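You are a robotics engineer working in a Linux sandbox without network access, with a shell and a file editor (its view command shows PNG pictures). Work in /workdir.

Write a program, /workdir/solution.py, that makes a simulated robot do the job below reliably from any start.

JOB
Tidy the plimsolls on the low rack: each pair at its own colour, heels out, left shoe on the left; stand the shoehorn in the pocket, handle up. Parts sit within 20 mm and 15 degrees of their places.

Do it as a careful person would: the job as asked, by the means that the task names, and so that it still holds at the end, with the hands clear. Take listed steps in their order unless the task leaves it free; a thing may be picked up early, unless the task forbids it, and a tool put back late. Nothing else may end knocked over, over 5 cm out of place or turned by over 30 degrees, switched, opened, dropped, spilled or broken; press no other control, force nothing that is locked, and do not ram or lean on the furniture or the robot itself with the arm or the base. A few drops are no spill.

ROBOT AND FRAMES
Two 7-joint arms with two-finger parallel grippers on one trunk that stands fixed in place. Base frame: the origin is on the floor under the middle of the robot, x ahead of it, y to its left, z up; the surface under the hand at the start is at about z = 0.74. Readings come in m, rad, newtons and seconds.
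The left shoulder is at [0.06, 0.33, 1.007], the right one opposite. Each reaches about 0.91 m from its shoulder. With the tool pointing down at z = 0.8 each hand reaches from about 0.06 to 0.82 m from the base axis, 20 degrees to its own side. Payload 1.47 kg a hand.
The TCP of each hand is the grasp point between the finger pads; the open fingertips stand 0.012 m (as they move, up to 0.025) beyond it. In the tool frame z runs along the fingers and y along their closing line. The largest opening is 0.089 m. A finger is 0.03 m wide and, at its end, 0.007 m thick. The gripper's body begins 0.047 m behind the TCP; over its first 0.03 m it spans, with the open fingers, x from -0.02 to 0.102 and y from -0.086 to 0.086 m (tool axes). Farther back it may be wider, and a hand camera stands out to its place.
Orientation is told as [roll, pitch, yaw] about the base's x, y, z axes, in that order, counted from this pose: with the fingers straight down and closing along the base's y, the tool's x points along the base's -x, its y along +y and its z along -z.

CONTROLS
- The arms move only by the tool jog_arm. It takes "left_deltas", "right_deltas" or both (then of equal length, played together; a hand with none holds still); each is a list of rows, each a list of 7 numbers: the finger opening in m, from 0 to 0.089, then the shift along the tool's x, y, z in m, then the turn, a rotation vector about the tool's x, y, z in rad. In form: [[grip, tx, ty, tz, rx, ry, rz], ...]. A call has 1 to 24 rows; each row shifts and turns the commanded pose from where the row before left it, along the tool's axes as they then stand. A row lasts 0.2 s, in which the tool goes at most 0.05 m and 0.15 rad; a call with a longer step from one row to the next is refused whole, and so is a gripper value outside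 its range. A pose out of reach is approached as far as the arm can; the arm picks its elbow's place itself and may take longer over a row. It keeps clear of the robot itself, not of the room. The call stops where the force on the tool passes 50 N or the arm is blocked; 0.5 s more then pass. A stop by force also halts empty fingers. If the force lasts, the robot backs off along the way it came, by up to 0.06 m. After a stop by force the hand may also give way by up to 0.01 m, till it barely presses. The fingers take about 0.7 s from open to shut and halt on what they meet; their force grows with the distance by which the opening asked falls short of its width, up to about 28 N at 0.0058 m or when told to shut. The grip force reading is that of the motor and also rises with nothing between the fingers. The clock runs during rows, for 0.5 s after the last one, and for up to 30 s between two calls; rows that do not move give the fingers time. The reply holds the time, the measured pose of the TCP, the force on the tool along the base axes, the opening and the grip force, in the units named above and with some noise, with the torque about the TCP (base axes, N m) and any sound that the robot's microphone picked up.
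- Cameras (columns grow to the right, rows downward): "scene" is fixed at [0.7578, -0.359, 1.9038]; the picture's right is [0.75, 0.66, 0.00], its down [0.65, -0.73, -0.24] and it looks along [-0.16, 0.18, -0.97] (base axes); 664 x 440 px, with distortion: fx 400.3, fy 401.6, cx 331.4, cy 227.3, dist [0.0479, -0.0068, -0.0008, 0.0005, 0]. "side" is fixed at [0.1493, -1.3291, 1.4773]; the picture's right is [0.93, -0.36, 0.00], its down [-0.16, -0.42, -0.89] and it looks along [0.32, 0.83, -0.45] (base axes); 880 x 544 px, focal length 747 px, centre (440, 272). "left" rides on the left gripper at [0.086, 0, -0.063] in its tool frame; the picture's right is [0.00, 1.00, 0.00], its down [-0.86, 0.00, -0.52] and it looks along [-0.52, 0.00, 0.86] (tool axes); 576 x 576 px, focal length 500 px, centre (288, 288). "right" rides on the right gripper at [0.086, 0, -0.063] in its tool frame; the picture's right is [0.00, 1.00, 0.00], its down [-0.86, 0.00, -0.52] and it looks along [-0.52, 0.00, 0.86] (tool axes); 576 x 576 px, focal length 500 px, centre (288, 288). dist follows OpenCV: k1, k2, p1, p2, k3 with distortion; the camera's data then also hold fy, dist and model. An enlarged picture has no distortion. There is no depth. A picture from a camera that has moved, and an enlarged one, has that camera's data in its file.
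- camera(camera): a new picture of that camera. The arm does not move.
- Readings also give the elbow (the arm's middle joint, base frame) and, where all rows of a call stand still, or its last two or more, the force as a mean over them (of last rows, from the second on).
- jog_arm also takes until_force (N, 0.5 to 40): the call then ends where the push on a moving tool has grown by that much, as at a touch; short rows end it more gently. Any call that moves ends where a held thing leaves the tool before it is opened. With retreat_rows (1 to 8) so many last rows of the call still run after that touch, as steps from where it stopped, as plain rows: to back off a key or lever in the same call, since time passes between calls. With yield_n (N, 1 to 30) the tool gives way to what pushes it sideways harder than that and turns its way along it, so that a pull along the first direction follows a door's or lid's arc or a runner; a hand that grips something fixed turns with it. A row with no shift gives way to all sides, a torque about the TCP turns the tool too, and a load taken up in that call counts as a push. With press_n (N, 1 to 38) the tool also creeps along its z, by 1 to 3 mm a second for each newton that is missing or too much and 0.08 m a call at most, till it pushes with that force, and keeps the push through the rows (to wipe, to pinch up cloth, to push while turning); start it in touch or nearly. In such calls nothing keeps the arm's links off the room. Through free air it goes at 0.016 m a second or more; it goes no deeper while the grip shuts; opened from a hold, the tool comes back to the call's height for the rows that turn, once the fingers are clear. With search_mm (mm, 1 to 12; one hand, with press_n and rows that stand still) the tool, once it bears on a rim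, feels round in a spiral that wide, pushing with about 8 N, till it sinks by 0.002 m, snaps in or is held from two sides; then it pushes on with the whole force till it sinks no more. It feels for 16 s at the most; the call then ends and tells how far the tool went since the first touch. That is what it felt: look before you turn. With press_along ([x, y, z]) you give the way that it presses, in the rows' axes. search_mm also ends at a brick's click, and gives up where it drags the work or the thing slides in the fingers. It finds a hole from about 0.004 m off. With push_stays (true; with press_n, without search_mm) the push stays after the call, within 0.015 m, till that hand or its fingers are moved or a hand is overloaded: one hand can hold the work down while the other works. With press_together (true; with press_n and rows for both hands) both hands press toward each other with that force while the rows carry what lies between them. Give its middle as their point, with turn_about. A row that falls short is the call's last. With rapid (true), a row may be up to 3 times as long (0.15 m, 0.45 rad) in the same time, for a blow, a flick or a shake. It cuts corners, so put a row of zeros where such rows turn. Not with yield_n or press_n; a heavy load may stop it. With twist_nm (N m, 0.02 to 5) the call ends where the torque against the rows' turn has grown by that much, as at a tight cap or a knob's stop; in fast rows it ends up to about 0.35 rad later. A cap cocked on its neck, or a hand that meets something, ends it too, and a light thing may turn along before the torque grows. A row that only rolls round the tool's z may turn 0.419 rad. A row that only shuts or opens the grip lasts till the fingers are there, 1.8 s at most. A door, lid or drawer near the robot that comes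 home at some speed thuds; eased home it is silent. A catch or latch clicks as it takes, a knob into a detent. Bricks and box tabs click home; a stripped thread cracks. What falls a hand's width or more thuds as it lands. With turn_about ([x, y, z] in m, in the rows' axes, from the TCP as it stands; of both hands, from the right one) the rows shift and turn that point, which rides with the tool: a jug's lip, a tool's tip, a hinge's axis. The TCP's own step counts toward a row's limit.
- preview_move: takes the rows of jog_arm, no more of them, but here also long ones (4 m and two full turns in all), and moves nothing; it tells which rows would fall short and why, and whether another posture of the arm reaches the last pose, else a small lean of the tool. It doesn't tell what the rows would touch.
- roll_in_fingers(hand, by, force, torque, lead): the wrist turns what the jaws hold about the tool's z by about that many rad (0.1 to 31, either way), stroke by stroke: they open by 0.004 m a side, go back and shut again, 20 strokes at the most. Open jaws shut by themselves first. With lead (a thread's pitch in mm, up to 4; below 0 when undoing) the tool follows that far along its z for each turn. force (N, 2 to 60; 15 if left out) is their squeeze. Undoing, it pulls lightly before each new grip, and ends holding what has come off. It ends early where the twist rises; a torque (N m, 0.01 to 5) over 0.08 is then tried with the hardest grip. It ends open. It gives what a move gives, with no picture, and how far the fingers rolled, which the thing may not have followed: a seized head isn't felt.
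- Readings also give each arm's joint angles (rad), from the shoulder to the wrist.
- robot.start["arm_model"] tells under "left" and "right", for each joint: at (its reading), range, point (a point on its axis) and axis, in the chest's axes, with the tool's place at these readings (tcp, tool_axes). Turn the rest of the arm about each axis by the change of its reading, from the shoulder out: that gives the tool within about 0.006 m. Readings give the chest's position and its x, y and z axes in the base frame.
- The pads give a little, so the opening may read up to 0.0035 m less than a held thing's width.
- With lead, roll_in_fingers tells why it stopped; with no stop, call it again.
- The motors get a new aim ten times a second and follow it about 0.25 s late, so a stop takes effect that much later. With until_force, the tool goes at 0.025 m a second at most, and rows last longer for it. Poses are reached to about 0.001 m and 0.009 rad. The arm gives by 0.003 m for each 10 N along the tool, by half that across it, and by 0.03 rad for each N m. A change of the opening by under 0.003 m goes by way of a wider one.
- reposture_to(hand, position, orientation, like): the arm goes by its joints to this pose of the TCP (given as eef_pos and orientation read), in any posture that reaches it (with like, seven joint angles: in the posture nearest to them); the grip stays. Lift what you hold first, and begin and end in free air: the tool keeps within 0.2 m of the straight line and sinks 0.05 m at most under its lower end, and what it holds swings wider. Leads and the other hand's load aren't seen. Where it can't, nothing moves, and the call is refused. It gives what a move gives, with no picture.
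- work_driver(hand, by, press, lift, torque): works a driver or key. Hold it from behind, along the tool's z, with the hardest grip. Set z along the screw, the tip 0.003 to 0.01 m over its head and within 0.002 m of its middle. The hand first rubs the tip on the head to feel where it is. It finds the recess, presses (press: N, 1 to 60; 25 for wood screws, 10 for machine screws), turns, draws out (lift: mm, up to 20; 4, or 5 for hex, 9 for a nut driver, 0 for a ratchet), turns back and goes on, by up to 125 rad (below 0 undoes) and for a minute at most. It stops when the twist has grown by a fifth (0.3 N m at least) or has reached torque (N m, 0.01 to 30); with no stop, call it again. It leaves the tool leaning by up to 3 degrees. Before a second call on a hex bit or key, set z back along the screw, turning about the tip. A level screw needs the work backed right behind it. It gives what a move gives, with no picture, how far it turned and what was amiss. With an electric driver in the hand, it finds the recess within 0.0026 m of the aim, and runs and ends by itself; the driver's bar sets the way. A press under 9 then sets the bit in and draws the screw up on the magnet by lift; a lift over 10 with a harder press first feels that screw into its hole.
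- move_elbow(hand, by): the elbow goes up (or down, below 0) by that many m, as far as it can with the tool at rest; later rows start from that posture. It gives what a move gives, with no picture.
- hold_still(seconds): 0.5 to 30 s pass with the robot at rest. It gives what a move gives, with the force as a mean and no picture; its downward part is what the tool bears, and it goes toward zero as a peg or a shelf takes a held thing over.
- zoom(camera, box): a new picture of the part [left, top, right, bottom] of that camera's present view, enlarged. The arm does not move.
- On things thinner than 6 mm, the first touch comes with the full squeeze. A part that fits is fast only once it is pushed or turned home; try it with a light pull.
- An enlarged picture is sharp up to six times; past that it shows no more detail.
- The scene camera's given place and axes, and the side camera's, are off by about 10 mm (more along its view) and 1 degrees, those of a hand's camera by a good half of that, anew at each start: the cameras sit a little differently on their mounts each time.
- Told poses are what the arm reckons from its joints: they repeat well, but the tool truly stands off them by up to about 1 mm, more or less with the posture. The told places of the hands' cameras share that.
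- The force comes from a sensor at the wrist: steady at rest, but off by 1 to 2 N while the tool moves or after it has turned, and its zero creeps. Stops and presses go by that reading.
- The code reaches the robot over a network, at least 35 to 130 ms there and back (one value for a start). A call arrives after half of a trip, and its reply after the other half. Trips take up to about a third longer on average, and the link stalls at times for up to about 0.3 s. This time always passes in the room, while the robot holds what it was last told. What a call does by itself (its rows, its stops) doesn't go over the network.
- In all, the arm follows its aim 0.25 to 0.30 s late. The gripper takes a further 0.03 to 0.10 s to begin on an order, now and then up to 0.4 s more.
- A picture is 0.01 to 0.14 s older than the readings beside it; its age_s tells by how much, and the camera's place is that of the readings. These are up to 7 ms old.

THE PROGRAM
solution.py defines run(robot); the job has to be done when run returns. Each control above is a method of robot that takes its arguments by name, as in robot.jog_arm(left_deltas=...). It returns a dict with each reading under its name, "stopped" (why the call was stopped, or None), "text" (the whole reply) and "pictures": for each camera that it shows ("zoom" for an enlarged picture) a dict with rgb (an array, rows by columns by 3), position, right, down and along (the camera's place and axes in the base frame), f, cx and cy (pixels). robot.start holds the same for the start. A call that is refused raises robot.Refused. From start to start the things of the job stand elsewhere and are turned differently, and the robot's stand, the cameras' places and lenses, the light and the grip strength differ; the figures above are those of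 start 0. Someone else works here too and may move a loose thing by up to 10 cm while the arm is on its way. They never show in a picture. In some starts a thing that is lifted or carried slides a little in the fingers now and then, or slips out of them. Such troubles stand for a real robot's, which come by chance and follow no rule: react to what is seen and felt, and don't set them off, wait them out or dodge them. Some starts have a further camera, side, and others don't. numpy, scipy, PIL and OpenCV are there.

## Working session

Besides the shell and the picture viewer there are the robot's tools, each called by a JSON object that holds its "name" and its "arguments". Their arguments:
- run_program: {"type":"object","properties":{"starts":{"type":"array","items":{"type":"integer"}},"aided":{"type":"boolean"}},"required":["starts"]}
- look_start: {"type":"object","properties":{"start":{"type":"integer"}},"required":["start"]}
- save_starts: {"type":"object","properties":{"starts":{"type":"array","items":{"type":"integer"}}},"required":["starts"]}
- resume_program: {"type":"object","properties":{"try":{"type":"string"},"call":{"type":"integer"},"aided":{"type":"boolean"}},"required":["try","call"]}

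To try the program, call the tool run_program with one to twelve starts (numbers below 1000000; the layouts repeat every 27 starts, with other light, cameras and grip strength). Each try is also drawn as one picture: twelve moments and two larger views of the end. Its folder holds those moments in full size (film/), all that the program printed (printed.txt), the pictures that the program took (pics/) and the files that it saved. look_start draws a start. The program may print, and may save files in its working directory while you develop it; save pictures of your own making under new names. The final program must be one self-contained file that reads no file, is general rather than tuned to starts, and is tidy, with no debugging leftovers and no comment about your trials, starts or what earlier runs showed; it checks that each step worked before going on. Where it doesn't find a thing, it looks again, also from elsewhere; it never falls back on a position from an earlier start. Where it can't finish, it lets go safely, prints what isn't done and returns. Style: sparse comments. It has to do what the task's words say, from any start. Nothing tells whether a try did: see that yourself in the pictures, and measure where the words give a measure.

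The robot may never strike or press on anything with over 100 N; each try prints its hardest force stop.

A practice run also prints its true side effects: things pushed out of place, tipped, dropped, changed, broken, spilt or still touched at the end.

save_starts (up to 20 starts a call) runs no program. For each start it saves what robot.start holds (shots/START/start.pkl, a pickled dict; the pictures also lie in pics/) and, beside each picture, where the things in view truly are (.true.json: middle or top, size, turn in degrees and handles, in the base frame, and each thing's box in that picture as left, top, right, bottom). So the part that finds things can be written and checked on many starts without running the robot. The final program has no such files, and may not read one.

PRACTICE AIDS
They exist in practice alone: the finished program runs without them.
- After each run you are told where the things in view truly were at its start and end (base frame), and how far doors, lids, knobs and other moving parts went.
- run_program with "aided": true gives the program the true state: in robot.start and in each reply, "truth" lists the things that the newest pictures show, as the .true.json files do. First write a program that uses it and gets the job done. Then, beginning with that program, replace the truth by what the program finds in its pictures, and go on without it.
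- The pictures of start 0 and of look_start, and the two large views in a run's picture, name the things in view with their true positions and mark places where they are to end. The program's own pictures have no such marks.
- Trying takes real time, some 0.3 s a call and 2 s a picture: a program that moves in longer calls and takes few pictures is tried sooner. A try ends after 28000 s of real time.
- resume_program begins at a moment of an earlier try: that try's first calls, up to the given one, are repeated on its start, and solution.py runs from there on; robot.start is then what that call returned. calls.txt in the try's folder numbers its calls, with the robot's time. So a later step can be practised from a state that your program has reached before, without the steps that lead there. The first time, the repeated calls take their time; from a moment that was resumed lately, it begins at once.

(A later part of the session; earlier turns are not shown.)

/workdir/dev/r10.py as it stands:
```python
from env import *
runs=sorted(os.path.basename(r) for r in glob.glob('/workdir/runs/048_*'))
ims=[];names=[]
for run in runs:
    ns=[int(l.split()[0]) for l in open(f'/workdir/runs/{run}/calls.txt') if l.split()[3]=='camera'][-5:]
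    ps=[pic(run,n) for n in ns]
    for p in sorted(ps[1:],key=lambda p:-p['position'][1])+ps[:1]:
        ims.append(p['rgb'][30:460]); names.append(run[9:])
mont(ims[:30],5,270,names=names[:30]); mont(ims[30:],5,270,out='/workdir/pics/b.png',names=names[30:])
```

View /workdir/pics/a.png

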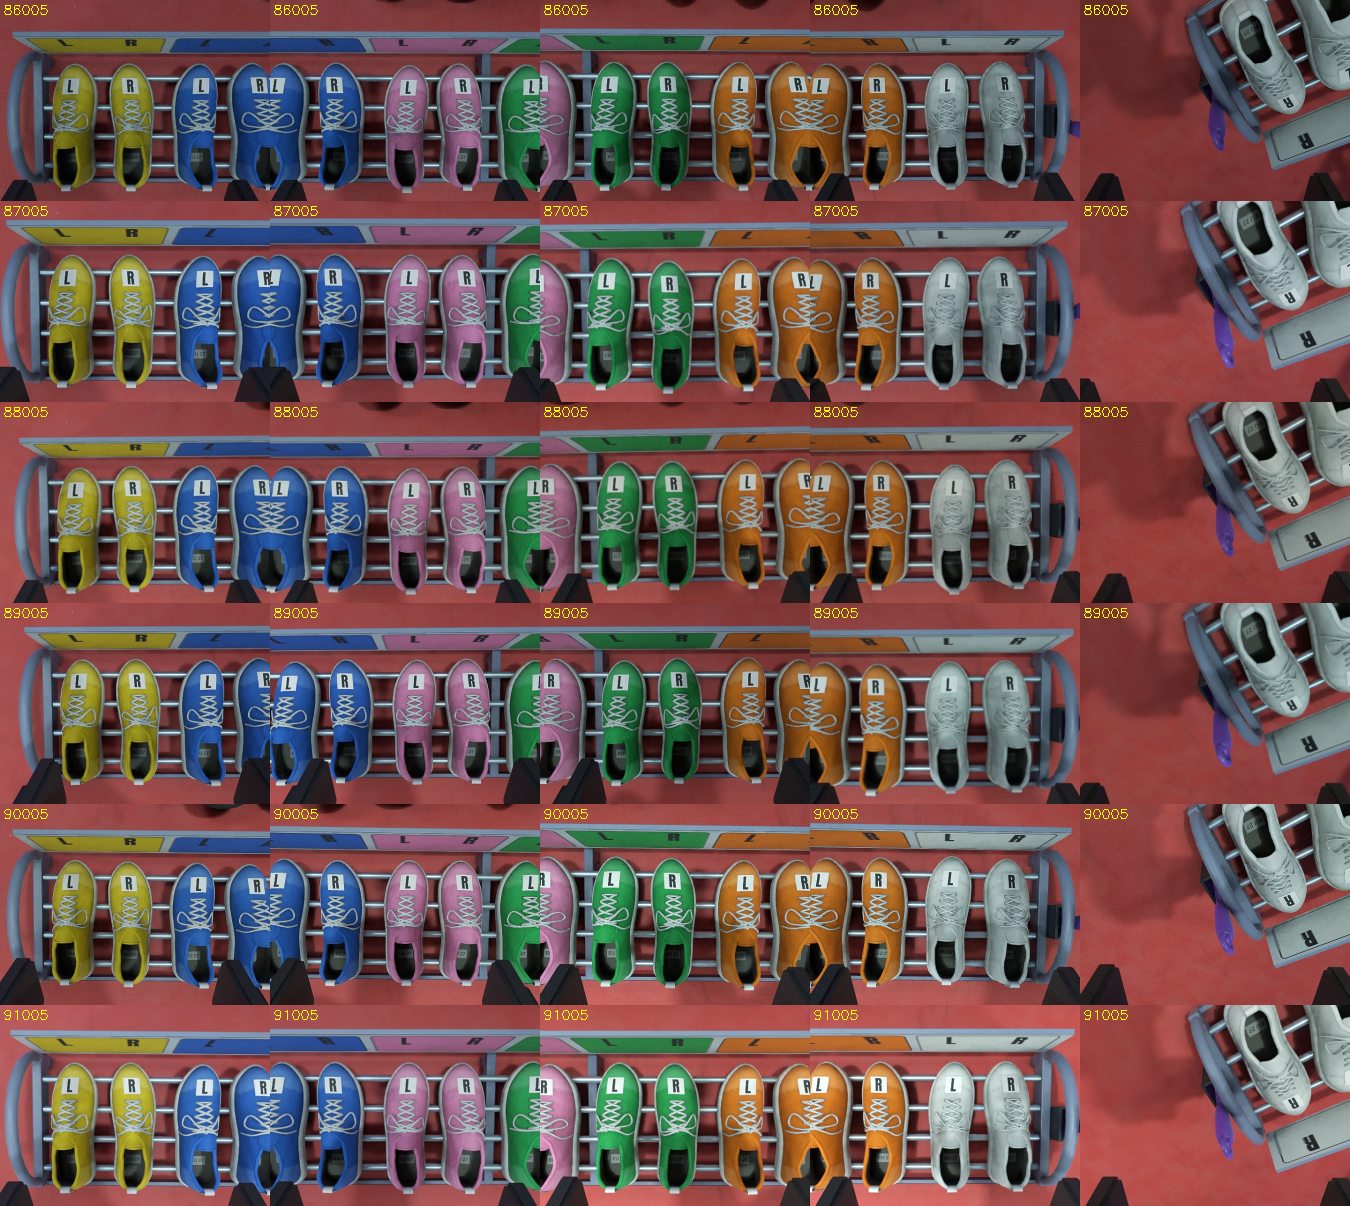

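View /workdir/pics/b.png

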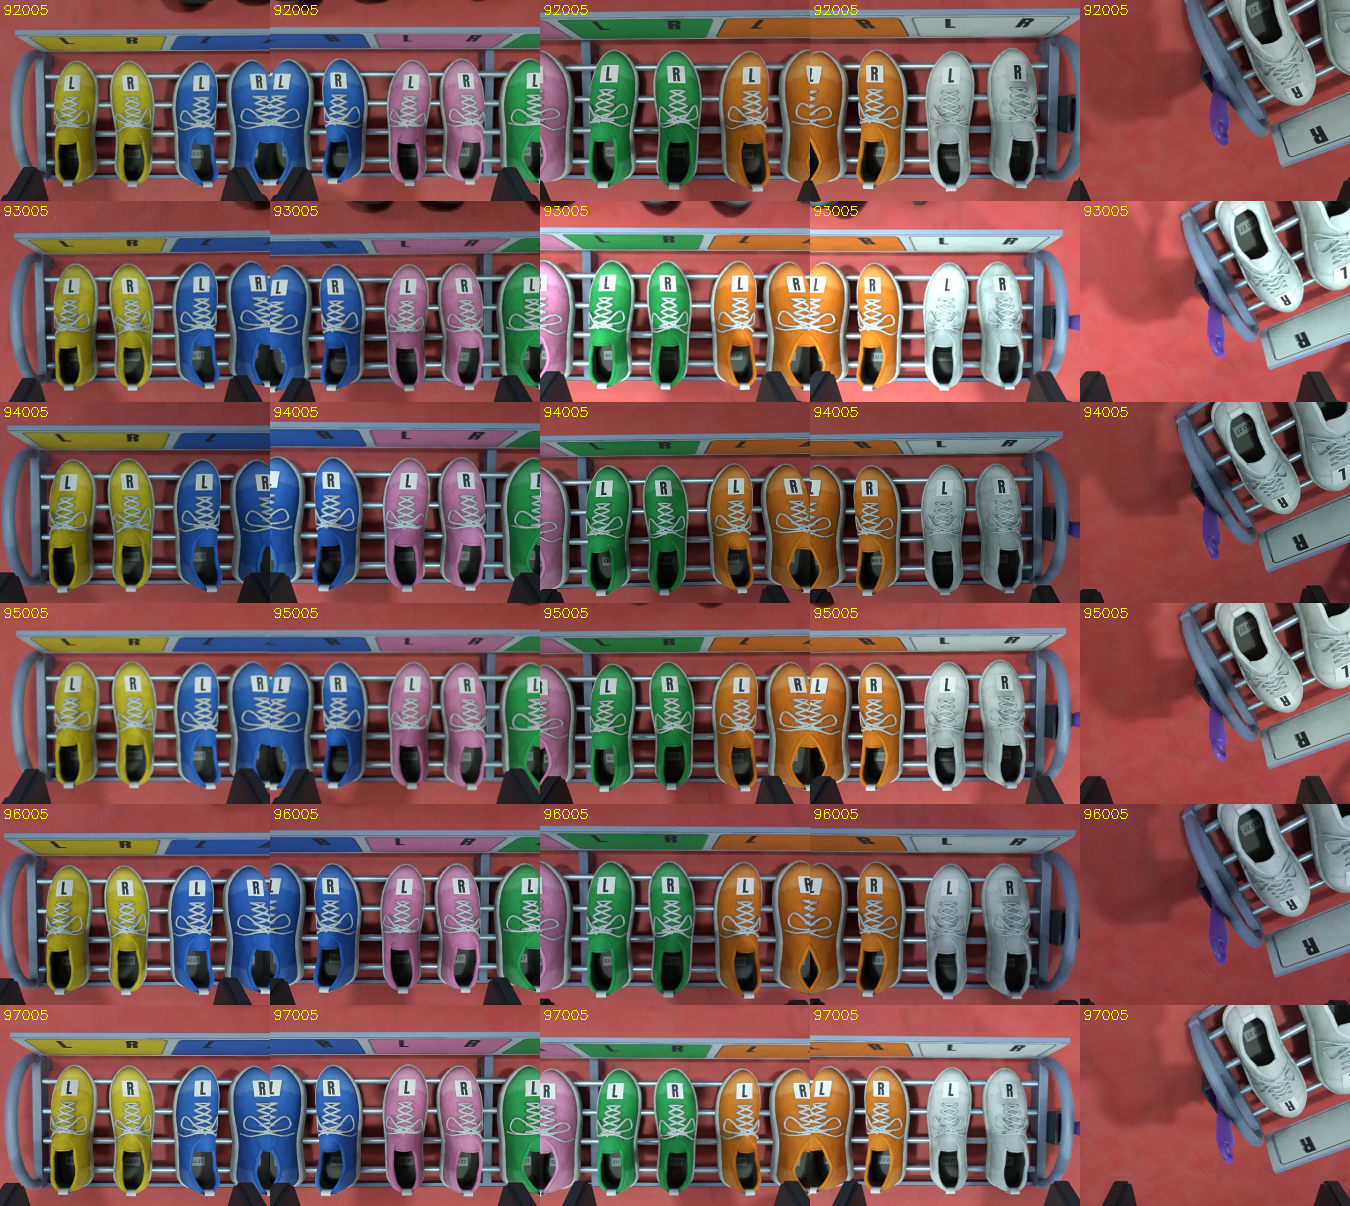

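{"name": "run_program", "arguments": {"starts": [98005,99005,100005]}}

```text
start 98005: the program ran to its end; ended at 748 s after 414 calls; force stops 0; side effects: none; picture: runs/049_start98005/film.png
truly, at the start (base frame, m): low plimsoll rack middle [0.681, 0.129, 0.806], turned -90.0 degrees; yellow plimsoll middle [0.675, 0.266, 0.819], turned 2.0 degrees; yellow plimsoll middle [0.676, -0.25, 0.819], turned 179.0 degrees; blue plimsoll middle [0.668, 0.36, 0.819], turned 180.0 degrees; blue plimsoll middle [0.671, 0.438, 0.819], turned 178.0 degrees; pink plimsoll middle [0.667, 0.612, 0.819], turned -177.0 degrees; pink plimsoll middle [0.675, 0.016, 0.819], turned -1.0 degrees; green plimsoll middle [0.676, -0.328, 0.819], turned -177.0 degrees; green plimsoll middle [0.674, 0.532, 0.819], turned 2.0 degrees; orange plimsoll middle [0.674, -0.156, 0.819], turned -180.0 degrees; orange plimsoll middle [0.676, -0.078, 0.819], turned 178.0 degrees; white plimsoll middle [0.674, 0.096, 0.818], turned 179.0 degrees; white plimsoll middle [0.676, 0.188, 0.819], turned -2.0 degrees; shoehorn middle [0.506, -0.148, 0.747], turned -82.0 degrees
truly, at the end (base frame, m): low plimsoll rack middle [0.681, 0.129, 0.806], turned -90.0 degrees; yellow plimsoll middle [0.671, 0.613, 0.819], turned 3.0 degrees; yellow plimsoll middle [0.672, 0.531, 0.819], turned 0.0 degrees; blue plimsoll middle [0.672, 0.439, 0.819], turned 2.0 degrees; blue plimsoll middle [0.673, 0.359, 0.819], turned -1.0 degrees; pink plimsoll middle [0.673, 0.263, 0.819], turned 1.0 degrees; pink plimsoll middle [0.674, 0.186, 0.819], turned 0.0 degrees; green plimsoll middle [0.674, 0.097, 0.819], turned 1.0 degrees; green plimsoll middle [0.673, 0.014, 0.819],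 turned -1.0 degrees; orange plimsoll middle [0.675, -0.077, 0.819], turned 2.0 degrees; orange plimsoll middle [0.676, -0.157, 0.819], turned 0.0 degrees; white plimsoll middle [0.678, -0.251, 0.818], turned 1.0 degrees; white plimsoll middle [0.679, -0.331, 0.819], turned 1.0 degrees; shoehorn middle [0.683, -0.403, 0.839], turned -87.0 degrees
The white L plimsoll slipped out of the fingers.
All plimsolls and the shoehorn are in place.

start 99005: the program ran to its end; ended at 778 s after 429 calls; force stops 0; side effects: none; picture: runs/049_start99005/film.png
truly, at the start (base frame, m): low plimsoll rack middle [0.639, 0.124, 0.806], turned -89.0 degrees; yellow plimsoll middle [0.632, 0.26, 0.819], turned 2.0 degrees; yellow plimsoll middle [0.637, -0.256, 0.819], turned 180.0 degrees; blue plimsoll middle [0.624, 0.355, 0.819], turned -180.0 degrees; blue plimsoll middle [0.626, 0.432, 0.819], turned 179.0 degrees; pink plimsoll middle [0.621, 0.607, 0.819], turned -177.0 degrees; pink plimsoll middle [0.634, 0.011, 0.819], turned -1.0 degrees; green plimsoll middle [0.637, -0.333, 0.819], turned -177.0 degrees; green plimsoll middle [0.629, 0.527, 0.819], turned 3.0 degrees; orange plimsoll middle [0.634, -0.161, 0.819], turned -179.0 degrees; orange plimsoll middle [0.636, -0.084, 0.819], turned 179.0 degrees; white plimsoll middle [0.632, 0.091, 0.818], turned 180.0 degrees; white plimsoll middle [0.633, 0.183, 0.819], turned -1.0 degrees; shoehorn middle [0.476, -0.188, 0.747], turned -105.0 degrees
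truly, at the end (base frame, m): low plimsoll rack middle [0.639, 0.124, 0.806], turned -89.0 degrees; yellow plimsoll middle [0.624, 0.608, 0.819], turned 3.0 degrees; yellow plimsoll middle [0.626, 0.528, 0.819], turned 0.0 degrees; blue plimsoll middle [0.626, 0.434, 0.819], turned 1.0 degrees; blue plimsoll middle [0.628, 0.354, 0.819], turned 0.0 degrees; pink plimsoll middle [0.628, 0.26, 0.819], turned 1.0 degrees; pink plimsoll middle [0.631, 0.18, 0.819], turned -1.0 degrees; green plimsoll middle [0.631, 0.093, 0.819], turned 2.0 degrees; green plimsoll middle [0.633, 0.011, 0.819], turned -1.0 degrees; orange plimsoll middle [0.633, -0.082, 0.819], turned 2.0 degrees; orange plimsoll middle [0.635, -0.165, 0.819], turned -1.0 degrees; white plimsoll middle [0.636, -0.256, 0.818], turned 0.0 degrees; white plimsoll middle [0.637, -0.336, 0.819], turned -1.0 degrees; shoehorn middle [0.641, -0.409, 0.839], turned -91.0 degrees
The yellow R plimsoll needs another try.
The pink R plimsoll slipped out of the fingers.
The pink R plimsoll needs another try.
All plimsolls and the shoehorn are in place.

start 100005: the program ran to its end; ended at 749 s after 426 calls; force stops 0; side effects: none; picture: runs/049_start100005/film.png
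truly, at the start (base frame, m): low plimsoll rack middle [0.663, 0.128, 0.806], turned -94.0 degrees; yellow plimsoll middle [0.666, 0.265, 0.819], turned -2.0 degrees; yellow plimsoll middle [0.632, -0.249, 0.819], turned 175.0 degrees; blue plimsoll middle [0.666, 0.36, 0.819], turned 176.0 degrees; blue plimsoll middle [0.674, 0.437, 0.819], turned 174.0 degrees; pink plimsoll middle [0.682, 0.611, 0.819], turned 179.0 degrees; pink plimsoll middle [0.649, 0.016, 0.819], turned -5.0 degrees; green plimsoll middle [0.626, -0.327, 0.819], turned 179.0 degrees; green plimsoll middle [0.683, 0.531, 0.819], turned -2.0 degrees; orange plimsoll middle [0.636, -0.155, 0.819], turned 176.0 degrees; orange plimsoll middle [0.644, -0.078, 0.819], turned 174.0 degrees; white plimsoll middle [0.654, 0.096, 0.818], turned 175.0 degrees; white plimsoll middle [0.662, 0.188, 0.819], turned -6.0 degrees; shoehorn middle [0.463, -0.173, 0.747], turned -79.0 degrees
truly, at the end (base frame, m): low plimsoll rack middle [0.663, 0.128, 0.806], turned -94.0 degrees; yellow plimsoll middle [0.687, 0.612, 0.819], turned -4.0 degrees; yellow plimsoll middle [0.682, 0.532, 0.819], turned -4.0 degrees; blue plimsoll middle [0.675, 0.439, 0.819], turned -3.0 degrees; blue plimsoll middle [0.669, 0.356, 0.819], turned -6.0 degrees; pink plimsoll middle [0.663, 0.263, 0.819], turned -3.0 degrees; pink plimsoll middle [0.659, 0.188, 0.819], turned -4.0 degrees; green plimsoll middle [0.653, 0.098, 0.819], turned -3.0 degrees; green plimsoll middle [0.647, 0.016, 0.819], turned -5.0 degrees; orange plimsoll middle [0.641, -0.077, 0.819], turned -3.0 degrees; orange plimsoll middle [0.636, -0.157, 0.819], turned -6.0 degrees; white plimsoll middle [0.63, -0.25, 0.818], turned -5.0 degrees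; white plimsoll middle [0.628, -0.328, 0.819], turned -3.0 degrees; shoehorn middle [0.626, -0.403, 0.839], turned -90.0 degrees
The yellow L plimsoll needs another try.
All plimsolls and the shoehorn are in place.
```

```bash
cd /workdir/dev && sed -i 's/048_/049_/; s/; mont(ims\[30:\].*//' r10.py && python r10.py; cmp /workdir/solution.py /workdir/dev/solution_047.py && echo same; cat /workdir/runs/04[789]_*/printed.txt | grep -c another; grep -l another /workdir/runs/04[789]_*/printed.txt | wc -l; grep slipped /workdir/runs/04[789]_*/printed.txt; tail -12 /workdir/solution.py
```

```text
same
13
10
/workdir/runs/047_start74006/printed.txt:The shoehorn slipped out of the fingers.
/workdir/runs/049_start98005/printed.txt:The white L plimsoll slipped out of the fingers.
/workdir/runs/049_start99005/printed.txt:The pink R plimsoll slipped out of the fingers.
        undone = [s.name for s in self.shoes.values() if s.lost or not within(s.pose, self.home(s), 0.017, 13)]
        undone += [self.horn.name] * (not self.horn_stands)
        print("Not in place: " + ", ".join(undone) if undone else "All plimsolls and the shoehorn are in place.")


def run(robot):
    job = Job(robot)
    try:
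        job.work()
    except (Stuck, robot.Refused) as problem:
        print("Stopped:", problem)
    job.finish()
```

View /workdir/pics/a.png

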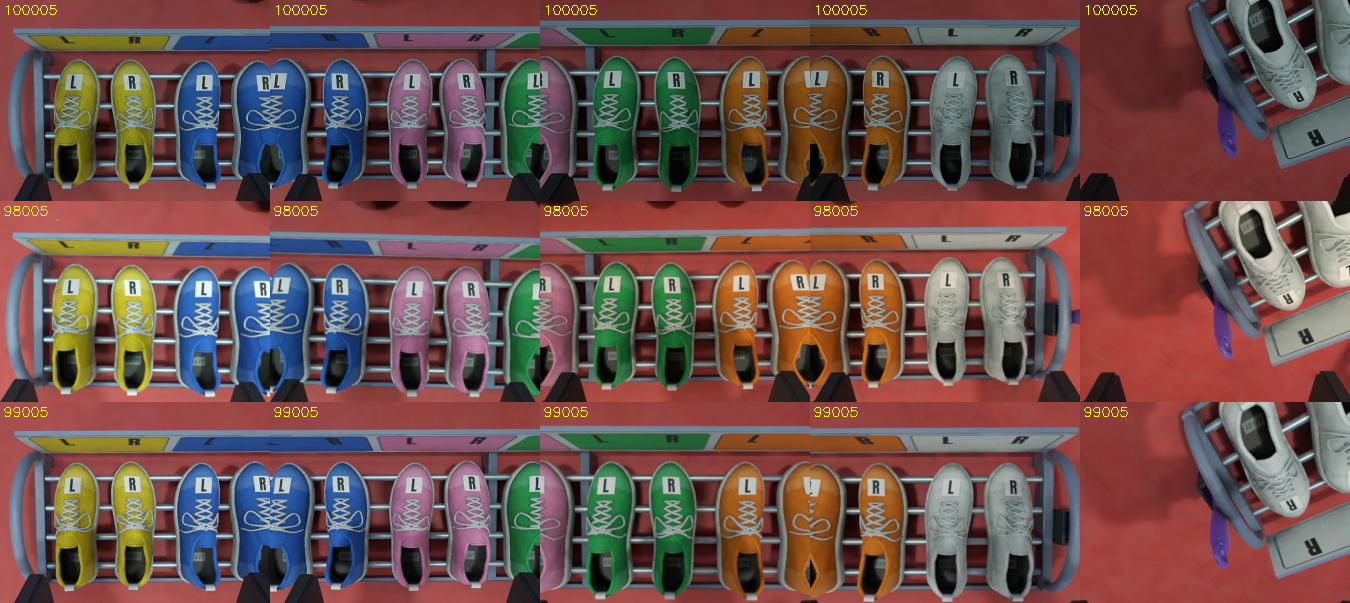

